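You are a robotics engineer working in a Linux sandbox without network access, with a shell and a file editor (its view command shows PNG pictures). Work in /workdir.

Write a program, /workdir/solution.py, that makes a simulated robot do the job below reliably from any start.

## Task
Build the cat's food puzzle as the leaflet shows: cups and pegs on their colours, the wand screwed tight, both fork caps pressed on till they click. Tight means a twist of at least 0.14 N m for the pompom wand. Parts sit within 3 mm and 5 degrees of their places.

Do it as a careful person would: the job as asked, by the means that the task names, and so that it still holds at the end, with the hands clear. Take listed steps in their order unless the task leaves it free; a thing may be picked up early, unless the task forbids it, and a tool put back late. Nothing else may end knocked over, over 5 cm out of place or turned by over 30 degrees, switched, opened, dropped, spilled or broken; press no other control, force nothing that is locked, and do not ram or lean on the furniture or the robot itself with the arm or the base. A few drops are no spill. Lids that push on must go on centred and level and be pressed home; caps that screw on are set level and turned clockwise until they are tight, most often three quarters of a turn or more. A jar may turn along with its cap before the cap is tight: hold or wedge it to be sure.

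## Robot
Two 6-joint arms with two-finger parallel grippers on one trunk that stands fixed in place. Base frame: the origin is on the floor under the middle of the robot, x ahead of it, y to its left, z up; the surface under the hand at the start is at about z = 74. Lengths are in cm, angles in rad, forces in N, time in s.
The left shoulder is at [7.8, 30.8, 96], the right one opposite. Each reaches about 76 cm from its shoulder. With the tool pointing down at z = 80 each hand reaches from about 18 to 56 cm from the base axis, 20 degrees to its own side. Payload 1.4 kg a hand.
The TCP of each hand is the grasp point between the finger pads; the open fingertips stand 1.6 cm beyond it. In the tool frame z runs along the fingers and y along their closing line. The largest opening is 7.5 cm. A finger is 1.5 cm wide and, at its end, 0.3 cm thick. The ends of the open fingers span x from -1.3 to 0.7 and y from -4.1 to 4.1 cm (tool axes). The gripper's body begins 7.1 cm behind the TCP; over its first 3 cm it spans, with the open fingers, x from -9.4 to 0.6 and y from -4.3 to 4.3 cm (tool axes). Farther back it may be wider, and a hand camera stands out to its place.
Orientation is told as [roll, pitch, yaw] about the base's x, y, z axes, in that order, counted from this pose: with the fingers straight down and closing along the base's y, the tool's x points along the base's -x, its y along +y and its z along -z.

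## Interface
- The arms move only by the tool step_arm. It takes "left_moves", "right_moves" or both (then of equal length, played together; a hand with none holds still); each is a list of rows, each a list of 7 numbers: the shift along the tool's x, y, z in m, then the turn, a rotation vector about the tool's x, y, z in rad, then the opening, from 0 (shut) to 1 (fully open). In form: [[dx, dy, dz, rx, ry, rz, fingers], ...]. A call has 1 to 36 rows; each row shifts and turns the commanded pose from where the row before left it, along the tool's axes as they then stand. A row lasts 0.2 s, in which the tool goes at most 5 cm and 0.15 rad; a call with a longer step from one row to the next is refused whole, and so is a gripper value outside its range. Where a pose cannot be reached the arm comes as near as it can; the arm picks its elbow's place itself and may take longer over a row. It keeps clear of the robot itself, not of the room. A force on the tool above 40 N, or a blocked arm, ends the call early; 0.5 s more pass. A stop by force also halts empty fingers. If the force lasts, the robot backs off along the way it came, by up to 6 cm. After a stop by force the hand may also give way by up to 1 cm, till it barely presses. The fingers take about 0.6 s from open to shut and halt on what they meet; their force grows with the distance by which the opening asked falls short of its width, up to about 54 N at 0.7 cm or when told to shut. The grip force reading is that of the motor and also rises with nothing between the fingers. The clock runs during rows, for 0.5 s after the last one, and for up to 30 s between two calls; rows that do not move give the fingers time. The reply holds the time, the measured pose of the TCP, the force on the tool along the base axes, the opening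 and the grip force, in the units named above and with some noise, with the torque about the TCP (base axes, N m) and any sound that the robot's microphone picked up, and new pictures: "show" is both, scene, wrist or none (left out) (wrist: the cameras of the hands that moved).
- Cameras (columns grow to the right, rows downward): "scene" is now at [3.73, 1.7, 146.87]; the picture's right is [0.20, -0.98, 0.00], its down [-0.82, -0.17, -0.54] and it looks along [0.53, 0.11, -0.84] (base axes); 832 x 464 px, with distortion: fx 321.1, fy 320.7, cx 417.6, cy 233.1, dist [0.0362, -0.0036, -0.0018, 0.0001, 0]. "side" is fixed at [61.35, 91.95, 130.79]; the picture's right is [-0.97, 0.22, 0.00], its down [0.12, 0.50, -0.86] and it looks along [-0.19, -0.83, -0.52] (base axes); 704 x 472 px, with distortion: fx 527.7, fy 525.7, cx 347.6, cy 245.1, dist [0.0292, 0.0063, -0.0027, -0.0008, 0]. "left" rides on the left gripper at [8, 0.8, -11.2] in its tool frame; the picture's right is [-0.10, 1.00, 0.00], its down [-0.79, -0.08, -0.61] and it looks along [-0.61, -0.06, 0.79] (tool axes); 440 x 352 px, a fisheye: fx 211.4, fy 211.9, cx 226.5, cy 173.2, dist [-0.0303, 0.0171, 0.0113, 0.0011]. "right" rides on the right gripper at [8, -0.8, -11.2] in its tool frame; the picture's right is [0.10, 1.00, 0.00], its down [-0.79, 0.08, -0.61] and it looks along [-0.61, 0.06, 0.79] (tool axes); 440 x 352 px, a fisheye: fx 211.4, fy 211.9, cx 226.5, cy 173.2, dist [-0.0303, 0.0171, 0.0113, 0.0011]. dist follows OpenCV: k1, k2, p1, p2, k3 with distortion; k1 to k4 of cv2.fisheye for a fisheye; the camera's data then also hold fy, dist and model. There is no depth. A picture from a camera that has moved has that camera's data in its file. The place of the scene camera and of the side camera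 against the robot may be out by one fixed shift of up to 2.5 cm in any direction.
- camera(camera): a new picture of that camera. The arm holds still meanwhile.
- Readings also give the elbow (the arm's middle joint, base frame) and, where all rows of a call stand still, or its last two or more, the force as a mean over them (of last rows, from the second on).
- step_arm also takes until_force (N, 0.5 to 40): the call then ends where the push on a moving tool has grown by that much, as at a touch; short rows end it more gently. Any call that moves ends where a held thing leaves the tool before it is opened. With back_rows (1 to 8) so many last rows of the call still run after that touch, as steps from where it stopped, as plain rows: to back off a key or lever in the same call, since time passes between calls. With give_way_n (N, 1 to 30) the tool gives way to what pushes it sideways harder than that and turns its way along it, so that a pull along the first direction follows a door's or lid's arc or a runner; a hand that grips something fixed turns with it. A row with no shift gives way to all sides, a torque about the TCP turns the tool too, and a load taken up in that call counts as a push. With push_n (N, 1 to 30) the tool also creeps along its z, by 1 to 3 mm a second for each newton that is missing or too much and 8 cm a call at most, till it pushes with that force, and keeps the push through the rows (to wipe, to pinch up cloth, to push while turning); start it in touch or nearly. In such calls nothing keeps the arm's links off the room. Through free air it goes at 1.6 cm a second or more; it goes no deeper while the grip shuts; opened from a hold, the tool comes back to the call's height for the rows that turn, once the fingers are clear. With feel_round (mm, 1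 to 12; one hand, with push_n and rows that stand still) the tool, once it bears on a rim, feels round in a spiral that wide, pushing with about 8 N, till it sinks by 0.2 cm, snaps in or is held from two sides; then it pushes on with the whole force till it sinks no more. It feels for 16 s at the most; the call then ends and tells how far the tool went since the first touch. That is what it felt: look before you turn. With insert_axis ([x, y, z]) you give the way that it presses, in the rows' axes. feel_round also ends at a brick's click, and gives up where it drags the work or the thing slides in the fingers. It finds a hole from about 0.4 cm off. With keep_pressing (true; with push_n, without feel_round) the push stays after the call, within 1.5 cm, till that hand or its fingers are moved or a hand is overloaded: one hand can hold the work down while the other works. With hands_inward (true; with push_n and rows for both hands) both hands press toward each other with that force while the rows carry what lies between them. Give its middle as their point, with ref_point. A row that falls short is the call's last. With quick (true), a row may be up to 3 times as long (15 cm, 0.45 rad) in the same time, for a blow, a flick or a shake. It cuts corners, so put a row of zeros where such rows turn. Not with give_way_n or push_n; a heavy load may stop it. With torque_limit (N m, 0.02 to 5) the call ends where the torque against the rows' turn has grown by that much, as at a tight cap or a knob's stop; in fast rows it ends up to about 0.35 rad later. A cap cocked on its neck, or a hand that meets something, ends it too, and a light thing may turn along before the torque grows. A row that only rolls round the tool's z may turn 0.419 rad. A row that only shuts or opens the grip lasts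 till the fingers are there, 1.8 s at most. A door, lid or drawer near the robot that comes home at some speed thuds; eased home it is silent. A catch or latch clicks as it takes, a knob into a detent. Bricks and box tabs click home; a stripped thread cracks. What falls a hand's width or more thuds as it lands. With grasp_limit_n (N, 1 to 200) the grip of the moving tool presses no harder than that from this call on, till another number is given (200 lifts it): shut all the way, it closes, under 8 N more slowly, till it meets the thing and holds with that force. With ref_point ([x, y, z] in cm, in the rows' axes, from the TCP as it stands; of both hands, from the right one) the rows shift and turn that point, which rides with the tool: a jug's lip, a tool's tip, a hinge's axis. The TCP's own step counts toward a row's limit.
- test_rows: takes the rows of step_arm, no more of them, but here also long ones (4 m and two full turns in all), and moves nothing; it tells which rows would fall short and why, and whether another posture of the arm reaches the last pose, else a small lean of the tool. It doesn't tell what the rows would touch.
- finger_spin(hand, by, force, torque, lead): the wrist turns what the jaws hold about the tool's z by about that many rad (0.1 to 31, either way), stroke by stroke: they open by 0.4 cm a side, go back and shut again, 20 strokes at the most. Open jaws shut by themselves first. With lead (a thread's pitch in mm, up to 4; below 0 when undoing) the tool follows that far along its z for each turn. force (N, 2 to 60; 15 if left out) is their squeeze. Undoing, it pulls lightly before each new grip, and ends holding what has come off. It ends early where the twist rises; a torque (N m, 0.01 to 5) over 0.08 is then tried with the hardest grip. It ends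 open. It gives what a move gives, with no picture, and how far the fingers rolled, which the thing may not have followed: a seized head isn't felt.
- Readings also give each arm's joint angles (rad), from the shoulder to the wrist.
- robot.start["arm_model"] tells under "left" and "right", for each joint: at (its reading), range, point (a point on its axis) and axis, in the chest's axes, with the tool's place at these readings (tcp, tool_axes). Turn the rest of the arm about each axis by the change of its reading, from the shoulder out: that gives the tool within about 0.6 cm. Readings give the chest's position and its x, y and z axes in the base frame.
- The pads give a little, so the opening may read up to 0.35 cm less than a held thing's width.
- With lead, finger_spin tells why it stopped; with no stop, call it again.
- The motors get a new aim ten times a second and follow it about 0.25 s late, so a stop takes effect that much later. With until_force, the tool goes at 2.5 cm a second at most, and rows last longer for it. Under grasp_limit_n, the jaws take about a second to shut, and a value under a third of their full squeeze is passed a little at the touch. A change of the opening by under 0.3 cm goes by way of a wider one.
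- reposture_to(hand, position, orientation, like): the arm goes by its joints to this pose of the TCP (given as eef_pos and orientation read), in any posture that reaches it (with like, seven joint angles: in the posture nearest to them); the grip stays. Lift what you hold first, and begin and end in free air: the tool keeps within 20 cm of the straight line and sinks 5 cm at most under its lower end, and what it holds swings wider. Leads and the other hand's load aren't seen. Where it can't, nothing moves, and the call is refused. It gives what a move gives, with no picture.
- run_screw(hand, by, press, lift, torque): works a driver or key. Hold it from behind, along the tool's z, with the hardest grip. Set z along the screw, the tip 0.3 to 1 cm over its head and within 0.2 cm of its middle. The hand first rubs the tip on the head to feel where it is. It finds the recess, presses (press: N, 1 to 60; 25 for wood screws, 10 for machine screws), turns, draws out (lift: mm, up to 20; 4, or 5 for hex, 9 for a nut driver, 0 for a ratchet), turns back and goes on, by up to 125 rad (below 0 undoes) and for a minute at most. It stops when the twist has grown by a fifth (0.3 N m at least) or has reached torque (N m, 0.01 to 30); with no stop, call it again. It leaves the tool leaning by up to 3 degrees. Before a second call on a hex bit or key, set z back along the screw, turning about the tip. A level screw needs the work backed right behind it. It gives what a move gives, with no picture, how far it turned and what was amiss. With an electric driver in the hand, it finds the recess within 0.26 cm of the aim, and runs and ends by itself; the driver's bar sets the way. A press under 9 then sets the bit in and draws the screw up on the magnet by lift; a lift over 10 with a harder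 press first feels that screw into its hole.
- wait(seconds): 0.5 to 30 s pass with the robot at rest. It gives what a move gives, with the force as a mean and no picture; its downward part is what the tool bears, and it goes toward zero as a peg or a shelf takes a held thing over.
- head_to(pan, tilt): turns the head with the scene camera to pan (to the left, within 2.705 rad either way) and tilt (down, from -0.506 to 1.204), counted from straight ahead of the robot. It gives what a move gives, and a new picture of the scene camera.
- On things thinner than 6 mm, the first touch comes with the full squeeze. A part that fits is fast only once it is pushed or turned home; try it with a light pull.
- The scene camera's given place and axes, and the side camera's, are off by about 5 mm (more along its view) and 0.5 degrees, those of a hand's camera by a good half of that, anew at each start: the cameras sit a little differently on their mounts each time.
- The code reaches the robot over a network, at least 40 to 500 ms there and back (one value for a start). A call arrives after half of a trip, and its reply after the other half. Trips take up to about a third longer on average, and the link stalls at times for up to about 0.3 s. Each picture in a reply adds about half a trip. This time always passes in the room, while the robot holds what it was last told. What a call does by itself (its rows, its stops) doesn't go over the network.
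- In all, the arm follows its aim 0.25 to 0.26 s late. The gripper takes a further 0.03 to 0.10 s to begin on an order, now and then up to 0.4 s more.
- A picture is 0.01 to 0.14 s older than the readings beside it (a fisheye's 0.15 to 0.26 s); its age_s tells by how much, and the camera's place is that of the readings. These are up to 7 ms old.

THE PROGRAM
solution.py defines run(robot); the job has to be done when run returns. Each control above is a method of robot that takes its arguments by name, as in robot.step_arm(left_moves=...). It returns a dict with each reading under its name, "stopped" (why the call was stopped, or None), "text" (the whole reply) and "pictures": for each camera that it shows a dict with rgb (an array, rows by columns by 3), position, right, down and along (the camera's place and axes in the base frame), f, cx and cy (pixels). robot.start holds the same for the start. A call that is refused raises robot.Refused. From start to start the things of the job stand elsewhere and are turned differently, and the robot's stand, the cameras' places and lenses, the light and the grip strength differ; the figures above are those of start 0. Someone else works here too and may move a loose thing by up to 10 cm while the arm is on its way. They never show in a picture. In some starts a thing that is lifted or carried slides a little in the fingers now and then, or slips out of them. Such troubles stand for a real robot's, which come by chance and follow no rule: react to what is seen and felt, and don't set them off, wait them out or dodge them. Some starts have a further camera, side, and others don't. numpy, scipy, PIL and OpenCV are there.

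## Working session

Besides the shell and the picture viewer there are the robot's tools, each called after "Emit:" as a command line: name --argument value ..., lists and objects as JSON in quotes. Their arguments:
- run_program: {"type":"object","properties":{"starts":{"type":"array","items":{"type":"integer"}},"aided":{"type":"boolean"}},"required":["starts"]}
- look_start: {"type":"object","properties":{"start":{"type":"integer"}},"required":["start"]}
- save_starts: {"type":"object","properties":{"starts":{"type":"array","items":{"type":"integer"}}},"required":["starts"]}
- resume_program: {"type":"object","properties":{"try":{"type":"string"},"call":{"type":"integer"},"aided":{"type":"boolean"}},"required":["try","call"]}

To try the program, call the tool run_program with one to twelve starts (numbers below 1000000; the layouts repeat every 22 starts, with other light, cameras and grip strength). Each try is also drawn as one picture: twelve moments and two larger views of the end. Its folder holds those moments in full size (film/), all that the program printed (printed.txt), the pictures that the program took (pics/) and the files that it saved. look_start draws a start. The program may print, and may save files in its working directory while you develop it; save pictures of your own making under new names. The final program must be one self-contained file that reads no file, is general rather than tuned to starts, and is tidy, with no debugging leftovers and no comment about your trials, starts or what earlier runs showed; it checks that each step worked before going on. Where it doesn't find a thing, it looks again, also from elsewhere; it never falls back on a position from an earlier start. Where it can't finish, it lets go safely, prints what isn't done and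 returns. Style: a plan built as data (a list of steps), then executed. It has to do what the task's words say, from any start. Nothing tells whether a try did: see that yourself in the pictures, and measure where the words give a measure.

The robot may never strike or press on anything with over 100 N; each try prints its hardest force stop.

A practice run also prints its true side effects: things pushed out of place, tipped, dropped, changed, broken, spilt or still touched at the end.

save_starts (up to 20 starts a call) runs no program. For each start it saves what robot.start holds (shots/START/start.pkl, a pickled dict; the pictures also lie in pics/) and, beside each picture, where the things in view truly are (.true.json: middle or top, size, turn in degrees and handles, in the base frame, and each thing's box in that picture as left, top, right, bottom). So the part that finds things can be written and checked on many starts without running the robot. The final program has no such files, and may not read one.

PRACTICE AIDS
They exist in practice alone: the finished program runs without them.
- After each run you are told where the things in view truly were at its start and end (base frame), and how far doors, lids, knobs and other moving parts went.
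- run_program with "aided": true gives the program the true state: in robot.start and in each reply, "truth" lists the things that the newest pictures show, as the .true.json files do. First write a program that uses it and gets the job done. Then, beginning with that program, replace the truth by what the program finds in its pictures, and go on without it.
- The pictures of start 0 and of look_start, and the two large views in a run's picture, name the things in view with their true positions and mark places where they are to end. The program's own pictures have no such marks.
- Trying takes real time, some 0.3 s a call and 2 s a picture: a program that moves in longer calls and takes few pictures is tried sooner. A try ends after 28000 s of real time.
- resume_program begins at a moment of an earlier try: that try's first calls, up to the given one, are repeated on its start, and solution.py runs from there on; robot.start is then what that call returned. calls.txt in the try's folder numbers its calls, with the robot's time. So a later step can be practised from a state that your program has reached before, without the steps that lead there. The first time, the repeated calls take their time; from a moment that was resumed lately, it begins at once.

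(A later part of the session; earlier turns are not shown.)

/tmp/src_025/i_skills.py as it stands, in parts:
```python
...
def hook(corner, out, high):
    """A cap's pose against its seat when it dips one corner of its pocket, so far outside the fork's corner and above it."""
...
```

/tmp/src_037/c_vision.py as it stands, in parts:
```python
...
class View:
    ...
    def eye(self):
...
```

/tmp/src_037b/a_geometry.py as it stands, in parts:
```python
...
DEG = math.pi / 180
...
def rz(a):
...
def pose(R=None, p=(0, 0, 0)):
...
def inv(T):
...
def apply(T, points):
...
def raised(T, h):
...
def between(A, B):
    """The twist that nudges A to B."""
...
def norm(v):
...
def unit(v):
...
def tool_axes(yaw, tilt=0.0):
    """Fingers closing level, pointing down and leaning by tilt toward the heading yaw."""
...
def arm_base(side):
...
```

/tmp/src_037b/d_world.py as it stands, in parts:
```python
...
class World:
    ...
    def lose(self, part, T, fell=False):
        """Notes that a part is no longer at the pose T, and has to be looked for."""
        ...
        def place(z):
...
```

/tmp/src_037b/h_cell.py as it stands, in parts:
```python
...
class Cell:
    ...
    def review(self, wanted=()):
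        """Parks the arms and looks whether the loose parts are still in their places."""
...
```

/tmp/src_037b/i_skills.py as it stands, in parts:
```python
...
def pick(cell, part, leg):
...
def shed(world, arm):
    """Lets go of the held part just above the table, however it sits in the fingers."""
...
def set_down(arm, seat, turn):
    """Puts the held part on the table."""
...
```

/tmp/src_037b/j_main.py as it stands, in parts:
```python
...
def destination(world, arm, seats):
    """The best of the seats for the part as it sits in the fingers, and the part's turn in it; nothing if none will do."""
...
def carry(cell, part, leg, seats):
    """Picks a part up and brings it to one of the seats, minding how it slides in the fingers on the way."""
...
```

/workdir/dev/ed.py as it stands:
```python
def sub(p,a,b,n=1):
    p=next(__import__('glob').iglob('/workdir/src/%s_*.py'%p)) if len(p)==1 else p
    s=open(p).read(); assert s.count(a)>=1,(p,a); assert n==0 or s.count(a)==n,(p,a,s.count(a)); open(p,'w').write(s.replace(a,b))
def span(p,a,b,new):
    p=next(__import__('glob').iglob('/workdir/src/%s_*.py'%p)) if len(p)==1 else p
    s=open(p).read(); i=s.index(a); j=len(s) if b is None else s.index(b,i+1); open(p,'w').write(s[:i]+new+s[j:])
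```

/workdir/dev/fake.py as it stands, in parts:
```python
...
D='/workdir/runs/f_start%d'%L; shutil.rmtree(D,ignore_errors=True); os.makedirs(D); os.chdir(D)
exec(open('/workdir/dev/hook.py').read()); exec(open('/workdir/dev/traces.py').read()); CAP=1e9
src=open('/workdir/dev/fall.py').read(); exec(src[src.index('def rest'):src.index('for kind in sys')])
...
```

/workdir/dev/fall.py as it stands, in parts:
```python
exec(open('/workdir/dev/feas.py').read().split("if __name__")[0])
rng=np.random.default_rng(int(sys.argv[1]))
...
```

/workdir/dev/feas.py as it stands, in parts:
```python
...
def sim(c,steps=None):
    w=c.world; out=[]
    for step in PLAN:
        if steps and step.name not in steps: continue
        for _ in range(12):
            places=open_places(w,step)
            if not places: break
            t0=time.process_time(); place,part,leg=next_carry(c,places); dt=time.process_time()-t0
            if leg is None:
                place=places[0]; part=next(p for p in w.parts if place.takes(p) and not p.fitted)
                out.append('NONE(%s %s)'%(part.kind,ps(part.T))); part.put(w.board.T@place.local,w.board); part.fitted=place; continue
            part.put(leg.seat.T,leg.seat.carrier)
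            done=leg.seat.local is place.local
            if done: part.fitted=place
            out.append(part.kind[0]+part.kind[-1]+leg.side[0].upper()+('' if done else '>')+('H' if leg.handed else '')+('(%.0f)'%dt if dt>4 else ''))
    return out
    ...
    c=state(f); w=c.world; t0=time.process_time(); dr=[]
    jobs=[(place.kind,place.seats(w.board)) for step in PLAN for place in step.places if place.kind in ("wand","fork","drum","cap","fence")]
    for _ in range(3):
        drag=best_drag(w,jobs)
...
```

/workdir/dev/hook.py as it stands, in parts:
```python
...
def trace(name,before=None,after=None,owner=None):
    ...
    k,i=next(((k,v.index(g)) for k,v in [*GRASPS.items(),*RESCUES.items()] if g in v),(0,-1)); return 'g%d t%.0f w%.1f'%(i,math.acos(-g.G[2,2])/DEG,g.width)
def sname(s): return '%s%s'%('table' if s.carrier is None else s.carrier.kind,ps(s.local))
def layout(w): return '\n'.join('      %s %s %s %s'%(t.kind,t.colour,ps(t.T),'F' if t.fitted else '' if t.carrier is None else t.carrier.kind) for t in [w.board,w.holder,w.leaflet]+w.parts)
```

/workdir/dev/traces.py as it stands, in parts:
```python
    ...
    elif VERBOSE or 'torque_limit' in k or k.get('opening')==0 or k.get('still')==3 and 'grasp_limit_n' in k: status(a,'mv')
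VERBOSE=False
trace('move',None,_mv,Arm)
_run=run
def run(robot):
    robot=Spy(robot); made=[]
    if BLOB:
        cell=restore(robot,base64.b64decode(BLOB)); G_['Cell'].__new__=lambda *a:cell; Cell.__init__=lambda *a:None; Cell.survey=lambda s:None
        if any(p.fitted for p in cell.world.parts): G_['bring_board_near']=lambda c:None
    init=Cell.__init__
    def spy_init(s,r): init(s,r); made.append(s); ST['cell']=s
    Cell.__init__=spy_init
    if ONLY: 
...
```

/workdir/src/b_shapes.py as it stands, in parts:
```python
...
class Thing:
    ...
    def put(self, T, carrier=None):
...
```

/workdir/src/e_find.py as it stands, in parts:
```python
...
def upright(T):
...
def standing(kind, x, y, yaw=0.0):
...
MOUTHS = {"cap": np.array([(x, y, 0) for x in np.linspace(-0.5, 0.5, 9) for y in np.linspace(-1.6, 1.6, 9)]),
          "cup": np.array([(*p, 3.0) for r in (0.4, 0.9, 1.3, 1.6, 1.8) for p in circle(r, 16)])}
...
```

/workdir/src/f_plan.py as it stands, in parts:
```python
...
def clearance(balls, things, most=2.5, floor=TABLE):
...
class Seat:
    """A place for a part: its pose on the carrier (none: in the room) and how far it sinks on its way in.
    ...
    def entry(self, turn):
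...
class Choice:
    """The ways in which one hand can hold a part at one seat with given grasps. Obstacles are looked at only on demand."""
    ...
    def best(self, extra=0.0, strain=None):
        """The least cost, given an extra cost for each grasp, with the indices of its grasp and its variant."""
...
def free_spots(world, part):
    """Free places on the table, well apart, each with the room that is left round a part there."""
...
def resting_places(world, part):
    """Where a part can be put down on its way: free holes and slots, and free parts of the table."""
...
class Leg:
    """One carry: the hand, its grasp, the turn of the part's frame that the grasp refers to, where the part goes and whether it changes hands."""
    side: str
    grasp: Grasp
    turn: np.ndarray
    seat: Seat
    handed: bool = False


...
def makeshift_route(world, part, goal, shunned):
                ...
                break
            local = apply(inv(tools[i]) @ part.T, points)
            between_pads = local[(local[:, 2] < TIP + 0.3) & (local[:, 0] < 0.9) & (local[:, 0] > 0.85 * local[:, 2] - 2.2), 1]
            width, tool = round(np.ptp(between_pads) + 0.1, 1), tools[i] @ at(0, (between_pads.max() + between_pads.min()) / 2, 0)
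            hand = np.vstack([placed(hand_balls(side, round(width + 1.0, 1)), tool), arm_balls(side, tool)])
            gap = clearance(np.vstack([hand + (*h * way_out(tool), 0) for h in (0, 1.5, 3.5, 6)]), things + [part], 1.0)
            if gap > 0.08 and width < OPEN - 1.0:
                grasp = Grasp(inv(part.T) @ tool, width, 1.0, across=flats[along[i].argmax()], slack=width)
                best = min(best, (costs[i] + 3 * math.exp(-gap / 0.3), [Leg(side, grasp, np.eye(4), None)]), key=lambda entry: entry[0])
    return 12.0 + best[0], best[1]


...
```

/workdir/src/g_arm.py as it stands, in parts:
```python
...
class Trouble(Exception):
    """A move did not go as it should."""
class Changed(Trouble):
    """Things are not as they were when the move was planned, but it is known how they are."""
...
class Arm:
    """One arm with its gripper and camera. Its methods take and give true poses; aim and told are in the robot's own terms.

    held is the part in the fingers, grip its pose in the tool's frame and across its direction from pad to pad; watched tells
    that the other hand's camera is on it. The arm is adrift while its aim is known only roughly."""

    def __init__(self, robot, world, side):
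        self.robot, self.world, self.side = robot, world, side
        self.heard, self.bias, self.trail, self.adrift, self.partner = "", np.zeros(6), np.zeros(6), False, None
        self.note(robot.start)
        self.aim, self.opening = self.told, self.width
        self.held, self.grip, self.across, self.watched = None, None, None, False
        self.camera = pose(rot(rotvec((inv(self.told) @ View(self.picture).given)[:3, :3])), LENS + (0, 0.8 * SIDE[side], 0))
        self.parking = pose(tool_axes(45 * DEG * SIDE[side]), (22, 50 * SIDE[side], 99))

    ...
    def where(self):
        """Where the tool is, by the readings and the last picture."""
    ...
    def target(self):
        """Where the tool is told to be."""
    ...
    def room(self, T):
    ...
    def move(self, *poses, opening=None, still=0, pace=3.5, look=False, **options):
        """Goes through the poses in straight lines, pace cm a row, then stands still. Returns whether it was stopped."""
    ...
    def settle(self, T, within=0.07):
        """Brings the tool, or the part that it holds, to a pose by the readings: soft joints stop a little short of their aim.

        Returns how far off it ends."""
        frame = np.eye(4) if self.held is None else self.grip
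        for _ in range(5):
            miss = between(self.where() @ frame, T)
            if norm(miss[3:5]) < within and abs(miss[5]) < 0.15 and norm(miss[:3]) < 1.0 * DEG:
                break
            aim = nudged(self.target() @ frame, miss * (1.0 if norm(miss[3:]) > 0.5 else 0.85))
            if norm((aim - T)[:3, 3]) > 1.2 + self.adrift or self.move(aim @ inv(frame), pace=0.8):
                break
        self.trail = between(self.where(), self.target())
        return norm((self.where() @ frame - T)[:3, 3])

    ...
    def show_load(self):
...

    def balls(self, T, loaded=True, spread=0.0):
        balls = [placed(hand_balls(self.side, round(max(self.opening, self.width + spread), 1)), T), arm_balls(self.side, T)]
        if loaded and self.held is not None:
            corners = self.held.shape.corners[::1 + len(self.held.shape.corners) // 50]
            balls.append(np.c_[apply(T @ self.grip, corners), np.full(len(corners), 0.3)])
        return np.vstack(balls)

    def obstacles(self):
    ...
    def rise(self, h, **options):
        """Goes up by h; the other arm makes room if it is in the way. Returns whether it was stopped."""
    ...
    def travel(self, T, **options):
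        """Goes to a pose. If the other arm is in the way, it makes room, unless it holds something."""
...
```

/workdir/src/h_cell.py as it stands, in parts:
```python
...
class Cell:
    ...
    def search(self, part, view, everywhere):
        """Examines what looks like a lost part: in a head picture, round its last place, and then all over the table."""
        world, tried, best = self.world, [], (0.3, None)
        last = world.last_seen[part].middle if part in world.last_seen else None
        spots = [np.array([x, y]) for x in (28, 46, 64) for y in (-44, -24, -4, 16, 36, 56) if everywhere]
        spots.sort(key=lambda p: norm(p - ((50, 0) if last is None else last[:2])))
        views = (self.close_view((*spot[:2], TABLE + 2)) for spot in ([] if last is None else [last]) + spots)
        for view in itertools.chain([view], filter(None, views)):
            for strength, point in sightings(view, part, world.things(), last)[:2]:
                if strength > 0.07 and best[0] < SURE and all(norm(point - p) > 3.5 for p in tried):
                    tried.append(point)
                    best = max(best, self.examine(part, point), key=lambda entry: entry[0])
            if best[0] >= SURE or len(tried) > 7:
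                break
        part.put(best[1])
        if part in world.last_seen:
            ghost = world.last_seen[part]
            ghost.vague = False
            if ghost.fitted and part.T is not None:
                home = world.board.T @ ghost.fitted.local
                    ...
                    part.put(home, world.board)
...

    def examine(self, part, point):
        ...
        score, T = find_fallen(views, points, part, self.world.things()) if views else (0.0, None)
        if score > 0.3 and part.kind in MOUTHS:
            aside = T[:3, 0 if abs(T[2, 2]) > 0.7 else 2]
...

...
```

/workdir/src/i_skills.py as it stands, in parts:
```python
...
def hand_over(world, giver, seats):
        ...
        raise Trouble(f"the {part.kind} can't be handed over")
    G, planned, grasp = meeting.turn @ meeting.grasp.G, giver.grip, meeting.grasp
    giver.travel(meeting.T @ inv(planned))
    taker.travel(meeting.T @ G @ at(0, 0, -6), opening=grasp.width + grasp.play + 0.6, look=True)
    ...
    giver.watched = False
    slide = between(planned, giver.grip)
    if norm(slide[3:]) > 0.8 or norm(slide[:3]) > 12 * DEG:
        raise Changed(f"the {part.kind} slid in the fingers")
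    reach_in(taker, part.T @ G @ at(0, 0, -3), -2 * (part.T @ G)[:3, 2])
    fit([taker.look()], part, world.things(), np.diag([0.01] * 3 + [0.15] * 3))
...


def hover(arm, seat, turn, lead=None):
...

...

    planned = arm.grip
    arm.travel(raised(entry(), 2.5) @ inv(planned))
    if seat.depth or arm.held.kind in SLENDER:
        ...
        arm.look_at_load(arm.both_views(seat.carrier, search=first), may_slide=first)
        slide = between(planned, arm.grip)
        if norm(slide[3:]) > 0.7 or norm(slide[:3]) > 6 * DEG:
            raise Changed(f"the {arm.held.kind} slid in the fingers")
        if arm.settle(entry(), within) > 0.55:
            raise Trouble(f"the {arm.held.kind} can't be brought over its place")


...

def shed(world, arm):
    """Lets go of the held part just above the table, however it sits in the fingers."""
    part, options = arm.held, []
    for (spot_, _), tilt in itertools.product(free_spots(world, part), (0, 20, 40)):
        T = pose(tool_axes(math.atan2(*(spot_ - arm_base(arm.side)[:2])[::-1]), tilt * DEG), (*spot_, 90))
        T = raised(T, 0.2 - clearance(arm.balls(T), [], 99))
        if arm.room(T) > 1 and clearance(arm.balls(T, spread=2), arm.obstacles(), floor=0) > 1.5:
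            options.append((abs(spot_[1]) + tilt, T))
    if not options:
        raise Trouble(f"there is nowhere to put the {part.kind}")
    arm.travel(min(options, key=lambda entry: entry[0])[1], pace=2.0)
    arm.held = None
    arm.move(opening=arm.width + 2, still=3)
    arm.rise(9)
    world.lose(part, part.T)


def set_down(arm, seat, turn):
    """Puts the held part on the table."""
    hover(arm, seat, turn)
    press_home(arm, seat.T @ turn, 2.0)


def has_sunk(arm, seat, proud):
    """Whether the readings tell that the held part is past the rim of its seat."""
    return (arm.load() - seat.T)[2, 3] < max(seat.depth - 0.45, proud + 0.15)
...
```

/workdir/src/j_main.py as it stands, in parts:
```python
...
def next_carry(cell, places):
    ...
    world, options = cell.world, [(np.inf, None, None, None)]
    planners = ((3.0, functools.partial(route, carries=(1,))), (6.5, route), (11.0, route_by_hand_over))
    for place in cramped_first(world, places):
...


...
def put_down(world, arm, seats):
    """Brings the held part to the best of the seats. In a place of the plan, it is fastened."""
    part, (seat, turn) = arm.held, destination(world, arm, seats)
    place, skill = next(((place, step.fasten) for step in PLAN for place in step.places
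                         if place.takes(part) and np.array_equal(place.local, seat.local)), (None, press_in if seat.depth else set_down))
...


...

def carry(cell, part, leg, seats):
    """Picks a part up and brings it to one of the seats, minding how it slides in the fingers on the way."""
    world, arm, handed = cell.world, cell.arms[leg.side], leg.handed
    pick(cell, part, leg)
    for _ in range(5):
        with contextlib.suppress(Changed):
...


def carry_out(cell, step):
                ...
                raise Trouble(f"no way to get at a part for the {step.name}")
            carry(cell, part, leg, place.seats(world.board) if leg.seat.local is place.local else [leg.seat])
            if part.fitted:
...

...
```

```bash
cd /workdir && cat > /tmp/e.py <<'E'
exec(open('/workdir/dev/ed.py').read())
# planned grip
sub('g','''        self.held, self.grip, self.across, self.watched = None, None, None, False
''','''        self.held, self.grip, self.planned, self.across, self.watched = None, None, None, None, False
''')
sub('g','''    held is the part in the fingers, grip its pose in the tool's frame and across its direction from pad to pad; watched tells
    that the other hand's camera is on it. The arm is adrift while its aim is known only roughly."""''','''    held is the part in the fingers, grip its pose in the tool's frame, planned the grip that its way was chosen for and across its direction
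    from pad to pad; watched tells that the other hand's camera is on it. The arm is adrift while its aim is known only roughly."""''')
sub('g','''    def balls(self, T, loaded=True''','''    def check_grip(self, turn=6 * DEG):
        slide = between(self.planned, self.grip)
        if norm(slide[3:]) > 0.7 or norm(slide[:3]) > turn:
            raise Changed(f"the {self.held.kind} slid in the fingers")

    def balls(self, T, loaded=True''')
sub('g','''            if norm((aim - T)[:3, 3]) > 1.2 + self.adrift or self.move(''','''            blocked = norm((aim - T)[:3, 3]) > (1.2 + self.adrift if norm(self.force) > 4.5 else 3.0)
            if blocked or self.move(''')
sub('i','''    G, planned, grasp = meeting.turn @ meeting.grasp.G, giver.grip, meeting.grasp
    giver.travel(meeting.T @ inv(planned))''','''    G, grasp, giver.planned = meeting.turn @ meeting.grasp.G, meeting.grasp, giver.grip
    giver.travel(meeting.T @ inv(giver.grip))''')
sub('i','''    slide = between(planned, giver.grip)
    if norm(slide[3:]) > 0.8 or norm(slide[:3]) > 12 * DEG:
        raise Changed(f"the {part.kind} slid in the fingers")
''','''    giver.check_grip(12 * DEG)
''')
sub('i','''    planned = arm.grip
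    arm.travel(raised(entry(), 2.5) @ inv(planned))''','''    arm.check_grip()
    arm.travel(raised(entry(), 2.5) @ inv(arm.grip))''')
sub('i','''        slide = between(planned, arm.grip)
        if norm(slide[3:]) > 0.7 or norm(slide[:3]) > 6 * DEG:
            raise Changed(f"the {arm.held.kind} slid in the fingers")
''','''        arm.check_grip()
''')
sub('j','''    part, (seat, turn) = arm.held, destination(world, arm, seats)
''','''    part, arm.planned, (seat, turn) = arm.held, arm.grip, destination(world, arm, seats)
''')
# makeshift
sub('j','(11.0, route_by_hand_over))','(11.0, route_by_hand_over), (16.0, makeshift_route))')
sub('f','''[Leg(side, grasp, np.eye(4), None)]), key''','''[Leg(side, grasp, np.eye(4), goal if upright(part.T) else None)]), key''')
sub('f','''    """One carry: the hand, its grasp, the turn of the part's frame that the grasp refers to, where the part goes and whether it changes hands."""''','''    """One carry: the hand, its grasp, the turn of the part's frame that the grasp refers to, where the part goes and whether it changes hands.

    Without a seat, the part is just laid on a free part of the table."""''')
sub('j','''def carry(cell, part, leg, seats):
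    """Picks a part up and brings it to one of the seats, minding how it slides in the fingers on the way."""
    world, arm, handed = cell.world, cell.arms[leg.side], leg.handed
    pick(cell, part, leg)
''','''def carry(cell, part, leg, place):
    """Picks a part up and takes it one leg on its way to a place, minding how it slides in the fingers."""
    world, arm, handed = cell.world, cell.arms[leg.side], leg.handed
    pick(cell, part, leg)
    if leg.seat is None:
        shed(world, arm)
        return cell.review([part.kind])
    seats = place.seats(world.board) if leg.seat.local is place.local else [leg.seat]
''')
sub('j','carry(cell, part, leg, place.seats(world.board) if leg.seat.local is place.local else [leg.seat])','carry(cell, part, leg, place)')
sub('h','world, tried, best = self.world, [], (0.3, None)','world, tried, best = self.world, [], (0.38, None)')
sub('h','if score > 0.3 and part.kind in MOUTHS','if score > 0.38 and part.kind in MOUTHS')
sub('j','''for place in step.places
            if place.kind in ("wand", "fork", "drum", "cap", "fence")]''','''for place in step.places if place.kind != "lid"]''')
sub('dev/hook.py',"def sname(s): return '%s%s'%","def sname(s): return 'SHED' if s is None else '%s%s'%")
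sub('dev/traces.py','MAXT=14','MAXT=40')
sub('dev/traces.py',"VERBOSE=False\n","""VERBOSE=False
def _se0(a,T,*x): ST['se']=[]
def _se(r,a,T,*x):
    if r>0.35: return 'off %.2f room %.1f '%(r,a.room(a.target()))+' '.join(ST['se'])
trace('settle',_se0,_se,Arm)
_note=Arm.note
def _nt(a,r):
    _note(a,r)
    if 'se' in ST and len(ST['se'])<6 and hasattr(a,'aim'): ST['se'].append('| %s F%s'%(((a.aim-a.told)[:3,3]*10).round(),a.force.round()))
Arm.note=_nt
""")
s=open('/workdir/dev/feas.py').read()
s=s.replace("""            part.put(leg.seat.T,leg.seat.carrier)
            done=leg.seat.local is place.local
""","""            if leg.seat is None: out.append('SHED'); leg.seat=Seat(standing(part.kind,*free_spots(w,part)[0][0]))
            ob=w.obstacles(without=[part]); cs=[Choice(w,leg.side,part.kind,s,[leg.grasp],ob).best()[0] for s in (Seat(part.T),leg.seat)]
            if leg.grasp.slack>.9 or leg.grasp.play==1.0:
                a=c.arms[leg.side]; a.held=part; a.grip=inv(leg.grasp.G); a.width=leg.grasp.width; d=destination(w,a,[leg.seat]) or destination(w,a,resting_places(w,part)); a.held=None
                out.append('MAKESHIFT:%s'%(d and sname(d[0]))); leg.seat=d[0] if d else Seat(standing(part.kind,*free_spots(w,part)[0][0]))
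            part.put(leg.seat.T,leg.seat.carrier)
            done=leg.seat.local is place.local
""").replace("""+('(%.0f)'%dt if dt>4 else ''))""","""+('(%.0f)'%dt if dt>6 else '')+('[%.0f,%.0f]'%tuple(cs) if max(cs)>3.6 else ''))""").replace("""if place.kind in ("wand","fork","drum","cap","fence")]""","""if place.kind!="lid"]""")
open('/workdir/dev/feas.py','w').write(s)
E
python3 /tmp/e.py; (timeout 560 python3 dev/feas.py 'range(0,22,2)' > /tmp/o1 2>&1 &  timeout 560 python3 dev/feas.py 'range(1,22,2)' > /tmp/o2 2>&1; wait); sort -n /tmp/o1 /tmp/o2
```

```text
0 drag 42s ['[0.0 0.0 -1.6]d [-99.8 -2.7 0.0]mm'] cpu 55 wdR fkR>(7) fkL fkR dmL cpL cpL sgR sgR tgR tgR tgR feR feR feR cpL(8) cpL(7) cpL ldL(7) ldL ldL
1 drag 48s ['[0.0 0.0 0.7]d [-64.2 38.7 0.0]mm'] cpu 54 wdR fkR>(7) fkL fkR> fkL dmL cpL cpL sgR sgR tgR tgR tgR feR feR feR cpL(8) cpL(6) cpL ldL(7) ldL ldL
2 drag 20s ['[0.0 0.0 4.2]d [-25.7 7.2 0.0]mm'] cpu 44 wdR fkL fkR> fkL dmL cpL[1,5] cpL> cpL sgL sgL tgL tgL tgL feR feR feR cpL cpL cpL ldL ldL ldL[4,2]
3 drag 25s ['[0.0 0.0 -1.0]d [-49.9 -1.7 0.0]mm'] cpu 55 wdR fkL[4,2] fkR> fkL dmL cpL cpL sgR(6) sgR(9) tgR tgR tgR feR feR feR cpL(8) cpL cpL ldL(7) ldL ldL
4 drag 53s ['[0.0 0.0 -26.5]d [-57.0 -9.2 0.0]mm'] cpu 97 wdR fkR fkR dmL cpL cpL>(13) cpL sgR(10) sgRH(26)[2,inf] tgR tgR tgR feR feR feR cpL(11) cpL(8) cpL ldL(9) ldL ldL
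5 drag 29s ['[0.0 0.0 -0.3]d [-50.0 -0.5 0.0]mm'] cpu 35 wdL fkL fkL dmL cpL cpL sgL sgR tgL tgL tgL feL feL feR cpL(6) cpL cpL ldL ldL ldL
6 drag 14s [] cpu 35 wdR fkR fkR> fkL dmL cpL cpL sgL(7) sgL tgR tgR tgR feL feR feR cpL cpL cpL ldL ldL ldL
7 drag 47s ['[0.0 0.0 31.1]d [-57.7 -2.5 0.0]mm'] cpu 58 wdR fkR> fkL fkR dmL> dmL cpL cpL>(10) cpL sgR(7) sgR tgR tgR tgR feR feR feR cpL(7) cpL(6) cpL ldL(6) ldL ldL
8 drag 11s [] cpu 45 wdR fkR fkR dmL cpR cpL> cpR sgR(7) sgR tgR tgR tgR feR feR feR cpL cpL cpR ldL ldL ldL
9 drag 57s ['[0.0 0.0 9.4]d [-62.1 -21.9 0.0]mm'] cpu 58 wdR fkR fkR dmL cpL cpL[4,1] sgR(8) sgR tgR tgR tgR feR feR feR cpL(10) cpL(7) cpL ldL ldL ldL
12 drag 41s ['[0.0 0.0 7.1]d [-43.0 -13.0 0.0]mm', '[0.0 0.0 2.3]d [-21.5 19.2 0.0]mm'] cpu 39 wdR fkL fkR> fkL dmL cpL cpL> cpL sgR sgR tgR tgR tgR feR feR feR cpL(6) cpL cpL ldL ldL ldL
```

```bash
cd /workdir && cp -r src /tmp/src_now; (nohup python3 dev/feas.py '[18,16,14,20,10]' > /tmp/o1 2>&1 &  nohup python3 dev/feas.py '[17,11,13,15,19,21]' > /tmp/o2 2>&1 &) ; cat dev/fall.py; cat dev/fake.py
```

```text
exec(open('/workdir/dev/feas.py').read().split("if __name__")[0])
rng=np.random.default_rng(int(sys.argv[1]))
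def rest(kind,R,xy,z=TABLE):
    sh=SHAPES[kind]; hull=ConvexHull(sh.corners); com=sh.middle
    d=R.T@-UP
    eq=np.unique(np.round(hull.equations,4),axis=0)
    # stable faces: com projects inside
    ok=[e for e in eq if (hull.equations[:,:3]@(com-(e[:3]@com+e[3])*e[:3])+hull.equations[:,3]).max()<2e-3 and 
        (lambda P:len(P)>=3 and np.ptp(P,axis=0).max()>0.9)(sh.corners[abs(sh.corners@e[:3]+e[3])<3e-3])]
    e=max(ok,key=lambda e:e[:3]@d/(-(e[:3]@com+e[3])))
    R=rot(aligning(R@e[:3],-UP))@R
    T=pose(R,np.r_[xy,0]-R@com); return raised(T,z-apply(T,sh.corners)[:,2].min())
for kind in sys.argv[2].split(','):
  kind=kind.replace('_',' ')
  for k in range(6):
    L=rng.choice([0,1,3,5,6,8,9,13]); c=state('/workdir/dev/L/%04d.pkl'%L); w=c.world
    jobs=None
    for step in PLAN:
        for place in step.places:
            p=next(p for p in w.parts if place.takes(p) and not p.fitted)
            if place.kind==kind: break
            p.put(w.board.T@place.local,w.board); p.fitted=place
        if place.kind==kind: break
    while True:
        xy=rng.uniform((28,-35),(58,35)); T=rest(kind,Rotation.random(random_state=rng).as_matrix(),xy)
        if min(t.shape.distance(apply(inv(t.T),apply(T,p.shape.corners))).min() for t in w.things([p]))>0.3: break
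    p.put(T); 
    for q in w.parts:
        if q.kind==kind and q is not p and not q.fitted: q.T=None; q.carrier=None
    out=[]
    for _ in range(4):
        t0=time.process_time(); pl,part,leg=next_carry(c,[place]); dt=time.process_time()-t0
        if leg is None: out.append('NONE(%.0f)'%dt); break
        out.append('%s %s%s->%s(%.0f)'%(leg.side[0],gname_(leg.grasp) if 0 else 't%.0f'%(angle((p.T@leg.turn@leg.grasp.G)[:3,2],-UP)/DEG),'H'*leg.handed,'goal' if leg.seat.local is place.local else 'rest',dt))
        p.put(leg.seat.T,leg.seat.carrier)
        if leg.seat.local is place.local: break
    print(kind,L,ps(T),np.round(T[2,:3],1),out,flush=True)
# kinematic stand-in robot for logic tests: python3 dev/fake.py LAYOUT SLIP_PROB SEED [statements]
exec(open('/workdir/dev/lib.py').read()); import sys,shutil
L,SLIP,SEED=int(sys.argv[1]),float(sys.argv[2]),int(sys.argv[3]); rng=np.random.default_rng(SEED)
W=state('/workdir/dev/L/%04d.pkl'%L).world
D='/workdir/runs/f_start%d'%L; shutil.rmtree(D,ignore_errors=True); os.makedirs(D); os.chdir(D)
exec(open('/workdir/dev/hook.py').read()); exec(open('/workdir/dev/traces.py').read()); CAP=1e9
src=open('/workdir/dev/fall.py').read(); exec(src[src.index('def rest'):src.index('for kind in sys')])
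J={k:json.load(open(sorted(glob.glob('/workdir/runs/028_start17/pics/*_%s.json'%k))[1])) for k in('left','right','scene')}
RAYS={}
def ground(p):
    P=apply(p.T,p.shape.corners); z=np.full(len(P),TABLE)
    for b,top in((W.board,BOARD_TOP),(W.holder,HOLDER_TOP)): z[b.shape.distance(apply(inv(b.T),P*(1,1,0)+(0,0,TABLE+.5)))<0]=TABLE+top
    return (P[:,2]-z).min()
def seat_of(p):
    S=[W.board.T@pl.local for s in PLAN for pl in s.places if pl.kind.replace('short','tall')==p.kind.replace('short','tall')]+[W.holder.T@T for T in HOLDER_PLACES.get(p.kind.replace('short','tall'),())]
    return next((T for T in S if norm((T-p.T)[:2,3])<(1.2 if p.kind=='cap' else .3) and p.T[2,2]>(.3 if p.kind=='drum' else .9) and p.T[2,3]<T[2,3]+2.5),None)
class Bot:
    Refused=KeyError
    def __init__(s):
        s.aim={k:pose(DOWN,(25,45*v,98)) for k,v in SIDE.items()}; s.T=dict(s.aim); s.w={k:7.5 for k in SIDE}; s.held={k:None for k in SIDE}; s.f={k:0 for k in SIDE}; s.t=0; s.turn=0; s.snap=set()
        s.start=s.reply(['left','right'])
    def pic(s,k):
        j=dict(J[k]); size=(464,832) if k=='scene' else (352,440)
        if k!='scene':
            C=s.T[k]@pose(rot(rotvec(np.array([[-.1*SIDE[k],1,0],[-.79,-.08*SIDE[k],-.61],[-.61,-.06*SIDE[k],.79]]).T)),LENS+(0,.8*SIDE[k],0)); j.update(position=C[:3,3],right=C[:3,0],down=C[:3,1],along=C[:3,2])
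        j['rgb']=np.zeros(size+(3,),np.uint8); v=View(j)
        if k not in RAYS: RAYS[k]=v.rays(np.mgrid[:size[0],:size[1]][::-1].reshape(2,-1).T)@v.T[:3,:3]
        hands=[t for h in SIDE for t in gripper(s.T[h],s.w[h])[:2 if h==k else 5]]
        c=cast(v.eye,RAYS[k]@v.T[:3,:3].T,W.things()+hands)[2].reshape(size+(3,))
        j['rgb']=np.uint8(np.clip(cv2.GaussianBlur(c,(0,0),.7)+rng.normal(0,2,c.shape),0,255)); return j
    def reply(s,show=(),**k):
        r=dict(time_s=s.t,stopped=None,text='',pictures={c:s.pic(c) for c in show})
        for h in SIDE: r.update({h+'_eef_pos':s.T[h][:3,3],h+'_orientation':Rotation.from_matrix(s.T[h][:3,:3]@DOWN).as_euler('xyz'),h+'_joint angles':np.insert(joints(h,s.T[h])[0],2,0),h+'_grip_width':s.w[h],h+'_force':[0,0,s.f[h]],h+'_wrist_torque':[0,0,float(.3*(s.turn>4))],h+'_finger_force':0})
        r.update(k); return r
    def release(s,h,fell=False):
        p=s.held[h][0]; s.held[h]=None
        if any(x and x[0] is p for x in s.held.values()): return
        T=None if fell else seat_of(p)
        if p.kind=='wand' and T is None: s.turn=0
        if T is not None: p.T=T; return
        if fell or not upright(p.T): p.T=rest(p.kind,Rotation.random(random_state=rng).as_matrix() if fell else p.T[:3,:3],p.middle[:2]+fell*rng.normal(0,4,2))
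        p.T=raised(p.T,-ground(p))
        if fell: say('### FELL',p.kind,ps(p.T))
    def step_arm(s,show='none',left_moves=None,right_moves=None,**o):
        h='left' if left_moves else 'right'; k={}; worst=(9,'')
        for r in left_moves or right_moves:
            assert norm(r[:3])<=.05 and norm(r[3:6])<=.15 and 0<=r[6]<=1
            was=s.T[h]; s.aim[h]=s.aim[h]@pose(rot(r[3:6]),np.array(r[:3])*100); s.T[h]=s.aim[h]; s.t+=.2; s.f[h]=0
            if s.held[h] and r[6]*7.5>s.w[h]: s.release(h)
            if s.held[h]:
                p,G=s.held[h]; T=seat_of(p); T=T if T is not None and (p.T-T)[2,3]<1.15 else None; p.T=s.T[h]@G; T=seat_of(p) if T is None else T; gap=ground(p) if T is None else (p.T-T)[2,3]-.3*(p.kind=='wand' and s.turn==0)
                if gap<0:
                    Jq=slopes(lambda q:forward(h,q)[0],joints(h,s.T[h])[0]); lev=(p.T-s.T[h])[:3,3]; give=Jq@(Jq.T@np.r_[np.cross(lev,UP),UP]/STIFFNESS)
                    s.f[h]=float(-gap/(give[5]+np.cross(give[:3],lev)[2])); s.T[h]=nudged(s.T[h],give*s.f[h]); p.T=s.T[h]@G
                if T is not None and (p.T-T)[2,3]<(.5 if p.kind in('cap','wand','lid') else 1): s.T[h]=shifted(s.T[h],(T-p.T)[:3,3]*(1,1,0)); p.T=s.T[h]@G
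                if T is not None and p.kind=='cap' and s.f[h]>6: k['heard']='snap'
                if T is not None and p.kind=='wand' and 'torque_limit' in o: s.turn-=between(was,s.T[h])[2]
                if gap>4 and norm(r[:3])>.01 and rng.random()<SLIP: s.release(h,True)
            if not s.held[h]:
                if r[6]*7.5<s.w[h]-.05:
                    g=np.mgrid[-1.5:.61:.3,-s.w[h]/2:s.w[h]/2:.05,-1:1.5:.3].reshape(3,-1).T
                    for p in W.parts+[W.board]:
                        y=g[p.shape.distance(apply(inv(p.T)@s.T[h],g))<0,1]
                        if len(y) and np.ptp(y)>r[6]*7.5 and p is not W.board: s.w[h]=np.ptp(y); p.T=shifted(p.T,-s.T[h][:3,1]*(y.max()+y.min())/2); s.held[h]=(p,inv(s.T[h])@p.T); break
                if not s.held[h]: s.w[h]=r[6]*7.5
            B=placed(hand_balls(h,round(s.w[h],1)),s.T[h])
            worst=min([worst]+[(clearance(B,[t],1),t.kind) for t in W.things([x[0] for x in s.held.values() if x])+whole_hand(s.T[OTHER[h]],s.w[OTHER[h]],0) if norm(t.middle-s.T[h][:3,3])<t.shape.radius+25])
        if worst[0]<-.25: say('### HIT %.2f %s'%worst,h)
        s.t+=.5; return s.reply([h] if show=='wrist' else [],**k)
    def test_rows(s,**k): return {'text':''}
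    def head_to(s,**k): return s.reply(['scene'])
    def reposture_to(s,**k): s.aim[k['hand']]=s.T[k['hand']]; return s.reply()
jobs=[(place.kind,place.seats(W.board)) for step in PLAN for place in step.places if place.kind in ("wand","fork","drum","cap","fence")]
drag=best_drag(W,jobs)
if drag: W.loosen(W.board,0,0,drag[2][-1])
def bring_board_near(c): pass
for x in sys.argv[4:]: exec(x)
run(Bot())
print(L,'truly off:',[(p.kind,ps(p.T)) for p in W.parts if not any(pl.takes(p) and norm((W.board.T@pl.local-p.T)[:3,3])<.3 for s in PLAN for pl in s.places)])
```

```bash
cd /workdir && cat > /tmp/e.py <<'E'
exec(open('/workdir/dev/ed.py').read())
span('i','def shed(world, arm):','def set_down(','''def shed(world, arm):
    """Lays the held part on a free part of the table, however it sits in the fingers. It had best lie with its foot away from the robot."""
    part, here, options = arm.held, arm.where(), []
    attitudes = [rz(-math.atan2(here[1, 1], here[0, 1]) + math.pi / 2) @ here[:3, :3]] + [tool_axes(0, tilt * DEG) for tilt in (0, 20, 40)]
    for (point, free), aside, R in itertools.product(free_spots(world, part), range(-90, 91, 30), attitudes):
        ahead = unit(np.r_[point - arm_base(arm.side)[:2], 0])
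        T = pose(rz(math.atan2(ahead[1], ahead[0]) + aside * DEG) @ R, (*point, 90))
        T = raised(T, 0.2 - clearance(arm.balls(T), [], 99))
        load, spare = T @ arm.grip, min(arm.room(T), arm.room(raised(T, 3)))
        if spare > 0.7:
            options.append((0.06 * norm(point - (38, 0)) + 4 / free + apply(load, part.shape.middle)[2] + 1.5 * load[:3, 2] @ ahead + 2 / spare, T))
    roomy = (T for _, T in sorted(options, key=lambda entry: entry[0]) if clearance(arm.balls(T, spread=2), arm.obstacles(), floor=0) > 1.5)
    T = next(roomy, None)
    if T is None:
        raise Trouble(f"there is nowhere to put the {part.kind}")
    arm.travel(raised(T, 3), pace=2.0)
    arm.move(T, pace=0.6, until_force=8)
    arm.show_load()
    arm.held = None
    world.lose(part, part.T)
    arm.move(opening=arm.width + 2, still=3)
    arm.rise(9)


''')
E
python3 /tmp/e.py; sleep 200; cat /tmp/o1 /tmp/o2
```

```text
18 drag 11s [] cpu 64 wdR fkR fkR dmL cpL cpL sgL(6) sgR tgR tgR tgR feL> feL feL feR> feL cpR(8)[1,7] cpL> cpR cpL ldR(14) ldL(6) ldL
16 drag 56s ['[0.0 0.0 -21.3]d [-67.1 -26.5 0.0]mm'] cpu 81 wdR fkR fkR dmL cpL> cpL MAKESHIFT:table(60.0 42.0 74.0 y120 l0) cpL>[6,inf] cpL sgR sgRH(18)[2,inf] tgL tgR tgR feR feR feR cpL(10) cpL(9) cpL ldL(8) ldL ldL
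17 drag 45s ['[0.0 0.0 3.0]d [-37.6 -30.9 0.0]mm'] cpu 56 wdR fkR fkR dmL cpL cpL sgR(9) MAKESHIFT:board(11.4 3.6 1.2 y0 l0) sgR(6)[4,3] tgR tgR tgR feR feR feR cpL(8) cpL(6) cpL ldL(6) ldL ldL
```

```bash
cd /workdir && W=190 ./lf 037_start79 450 462 'find_stand|^ +[a-z]' | head -16;  W=190 ./lf 037_start85 660 674 'find_stand|^ +[a-z]' | head -14; W=190 ./lf 037_start70 337 356 'find_stand|^ +[a-z]' | head -30; cat /tmp/o1 /tmp/o2 | cut -c1-250
```

```text
 450 picked lag [0.17 1.97 1.99] F [0.4 0.5 -0.9] Tq [-0.02 -0.04 -0.01] w 1.45 55.6 
 450 press_in tilt 30 view 0.75 -0.55 room 13.6 gap 1.2
 458 = ask_to_watch far 29 along 0.83 cpu 7.7
 458 recover !!!! Trouble: the board is not where it was
 458 print trouble: the board is not where it was
 458 press_in tilt 30 view -0.06 0.92 room 11.2 gap 2.5
 660 = look l good 0 bias [-0.0 -0.0 0.0]d [0.0 0.0 0.0]mm
 662 mv lag [-1.39 -0.01 -0.42] F [1.4 -0.2 2.5] Tq [0.0 0.03 0.01] w 1.34 29.3 
 663 picked lag [-1.33 0.88 1.22] F [1.0 0.5 -1.7] Tq [0.01 0.01 0.01] w 1.34 28.5 
 663 press_in tilt 10 view 0.32 -0.67 room 8.6 gap 0.7
 669 = ask_to_watch far 30 along 0.86 cpu 4.5
 669 recover !!!! Trouble: the board is not where it was
 669 print trouble: the board is not where it was
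 669 set_down tilt 10 view 0.72 -0.19 room 10.4 gap 1.4
 337 = look l good 286 bias [-0.1 -0.2 0.3]d [1.1 0.6 0.8]mm
 338 = look l good 241 bias [0.1 -0.0 0.1]d [0.3 0.9 -0.3]mm
 338 = find_fallen cpu 7
 338 = find_mouth (38.5 15.5 75.7 y75 l136)
 338 = examine 0.72 (38.5 15.5 75.7 y75 l136)
 338 = search (38.5 15.5 75.7 y75 l136)
 338 = find_missing 
 338 = next_carry black cap at (38.5 15.5 75.7 y75 l136) left g23 t165 w4.2 HANDED -> table(27.0 -12.0 74.0 y30 l0) 
 338 pick cap
 339 = look l good 274 bias [0.2 -0.1 0.2]d [0.8 1.3 -0.3]mm
 339 = spot 0.43 moved [-0.0 -0.0 -2.1]d [1.8 6.1 -2.6]mm
 341 = reach_in miss [-0.1 -0.0 -0.1]d [0.3 -0.2 0.3]mm
 342 = look l good 212 bias [0.1 -0.1 -0.0]d [0.2 0.3 -0.2]mm
 343 mv lag [0.99 1.88 -1.36] F [-0.1 1.2 0.5] Tq [-0.03 0.02 0.01] w 4.12 53.2 
 344 picked lag [0.32 1.57 0.57] F [0.9 -0.4 -1.8] Tq [-0.02 -0.01 0.02] w 4.12 53.7 
 344 hand_over left
 344 = best_meeting 4.8 (45.3 6.5 95.1 y-82 l79)g15 t20 w1.6
 346 = look r good 355 bias [-0.0 -0.1 -0.1]d [0.7 -0.6 0.2]mm
 347 = look l good 0 bias [-0.0 -0.0 -0.0]d [0.0 -0.0 0.0]mm
 347 = look_at_load 15/17 16/23 moved [1.1 0.1 -0.0]d [-0.1 0.6 -1.3]mm
 349 = reach_in miss [0.1 0.2 0.4]d [0.2 0.8 0.3]mm
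 350 = look r good 314 bias [-0.0 -0.1 -0.1]d [0.7 -0.7 0.0]mm
 352 = reach_in miss [-0.2 0.1 -0.3]d [-0.5 0.0 0.7]mm
 353 mv lag [-1.33 -0.04 1.06] F [0.5 -0.3 0.4] Tq [0.01 0.06 -0.06] w 2.11 52.9 
 355 recover !!!! Trouble: the other hand did not get hold of the cap
 355 print trouble: the other hand did not get hold of the cap
 355 shed 
18 drag 11s [] cpu 64 wdR fkR fkR dmL cpL cpL sgL(6) sgR tgR tgR tgR feL> feL feL feR> feL cpR(8)[1,7] cpL> cpR cpL ldR(14) ldL(6) ldL
16 drag 56s ['[0.0 0.0 -21.3]d [-67.1 -26.5 0.0]mm'] cpu 81 wdR fkR fkR dmL cpL> cpL MAKESHIFT:table(60.0 42.0 74.0 y120 l0) cpL>[6,inf] cpL sgR sgRH(18)[2,inf] tgL tgR tgR feR feR feR cpL(10) cpL(9) cpL ldL(8) ldL ldL
17 drag 45s ['[0.0 0.0 3.0]d [-37.6 -30.9 0.0]mm'] cpu 56 wdR fkR fkR dmL cpL cpL sgR(9) MAKESHIFT:board(11.4 3.6 1.2 y0 l0) sgR(6)[4,3] tgR tgR tgR feR feR feR cpL(8) cpL(6) cpL ldL(6) ldL ldL
```

```bash
cd /workdir && ps aux | grep feas | head -3; sed -n '446,460p' runs/037_start79/calls.txt | tr '\n' ';'; ls runs/037_start79/pics | grep -E "^4[4-7].*png" | tr '\n' ' '; echo;  sed -n '660,672p' runs/037_start85/calls.txt | tr '\n' ';'; ls runs/037_start85/pics | grep -E "^6[5-7].*png" | tr '\n' ' '
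```

```text
agent    13739  0.0  0.0   4320  2636 ?        S    06:05   0:00 grep feas
446 1103.8 s step_arm;447 1106.0 s step_arm;448 1107.2 s step_arm;449 1108.4 s step_arm;450 1110.0 s step_arm;451 1111.2 s test_rows;452 1119.1 s step_arm;453 1120.9 s step_arm;454 1128.5 s test_rows;455 1136.4 s step_arm;456 1144.2 s step_arm;457 1146.0 s step_arm;458 1146.1 s test_rows;459 1158.4 s test_rows;460 1166.3 s step_arm;446_left.png 448_right.png 450_left.png 451_right.png 472_left.png 474_right.png 476_left.png 477_right.png 
660 1609.0 s step_arm;661 1610.1 s step_arm;662 1611.7 s step_arm;663 1613.4 s step_arm;664 1621.8 s step_arm;665 1626.2 s test_rows;666 1634.3 s step_arm;667 1642.1 s step_arm;668 1643.3 s step_arm;669 1643.5 s test_rows;670 1652.0 s test_rows;671 1660.1 s step_arm;672 1667.9 s step_arm;655_left.png 660_right.png 661_left.png 663_right.png 664_left.png 674_left.png 675_right.png 677_left.png 
```

```bash
cd /workdir && wc -l src/*.py && cat /tmp/o1 /tmp/o2 | tail -40; ps aux | grep -c feas
```

```text
   173 src/a_geometry.py
   223 src/b_shapes.py
   259 src/c_vision.py
   137 src/d_world.py
   206 src/e_find.py
   549 src/f_plan.py
   356 src/g_arm.py
   181 src/h_cell.py
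   427 src/i_skills.py
   208 src/j_main.py
  2719 total
18 drag 11s [] cpu 64 wdR fkR fkR dmL cpL cpL sgL(6) sgR tgR tgR tgR feL> feL feL feR> feL cpR(8)[1,7] cpL> cpR cpL ldR(14) ldL(6) ldL
16 drag 56s ['[0.0 0.0 -21.3]d [-67.1 -26.5 0.0]mm'] cpu 81 wdR fkR fkR dmL cpL> cpL MAKESHIFT:table(60.0 42.0 74.0 y120 l0) cpL>[6,inf] cpL sgR sgRH(18)[2,inf] tgL tgR tgR feR feR feR cpL(10) cpL(9) cpL ldL(8) ldL ldL
20 drag 35s ['[0.0 0.0 11.3]d [-33.5 -4.7 0.0]mm', '[0.0 0.0 -5.1]d [-24.6 6.5 0.0]mm'] cpu 35 wdR fkL fkR> fkL dmL cpL cpL sgL sgR tgL tgR tgR feR feR feR cpL cpL cpL ldL ldL ldL
17 drag 45s ['[0.0 0.0 3.0]d [-37.6 -30.9 0.0]mm'] cpu 56 wdR fkR fkR dmL cpL cpL sgR(9) MAKESHIFT:board(11.4 3.6 1.2 y0 l0) sgR(6)[4,3] tgR tgR tgR feR feR feR cpL(8) cpL(6) cpL ldL(6) ldL ldL
11 drag 45s ['[0.0 0.0 18.5]d [-28.0 -3.8 0.0]mm', '[0.0 0.0 -2.7]d [-19.6 20.4 0.0]mm'] cpu 116 wdR fkR> fkL fkR[1,4] dmL cpL[1,4] cpL sgR(11) tgR(19) tgR(16) tgR(14) SHED MAKESHIFT:None sgR>(14)[4,inf] sgR feR feR feR cpL(6) cpL cpL ldL(6) ldL ldL
2
```

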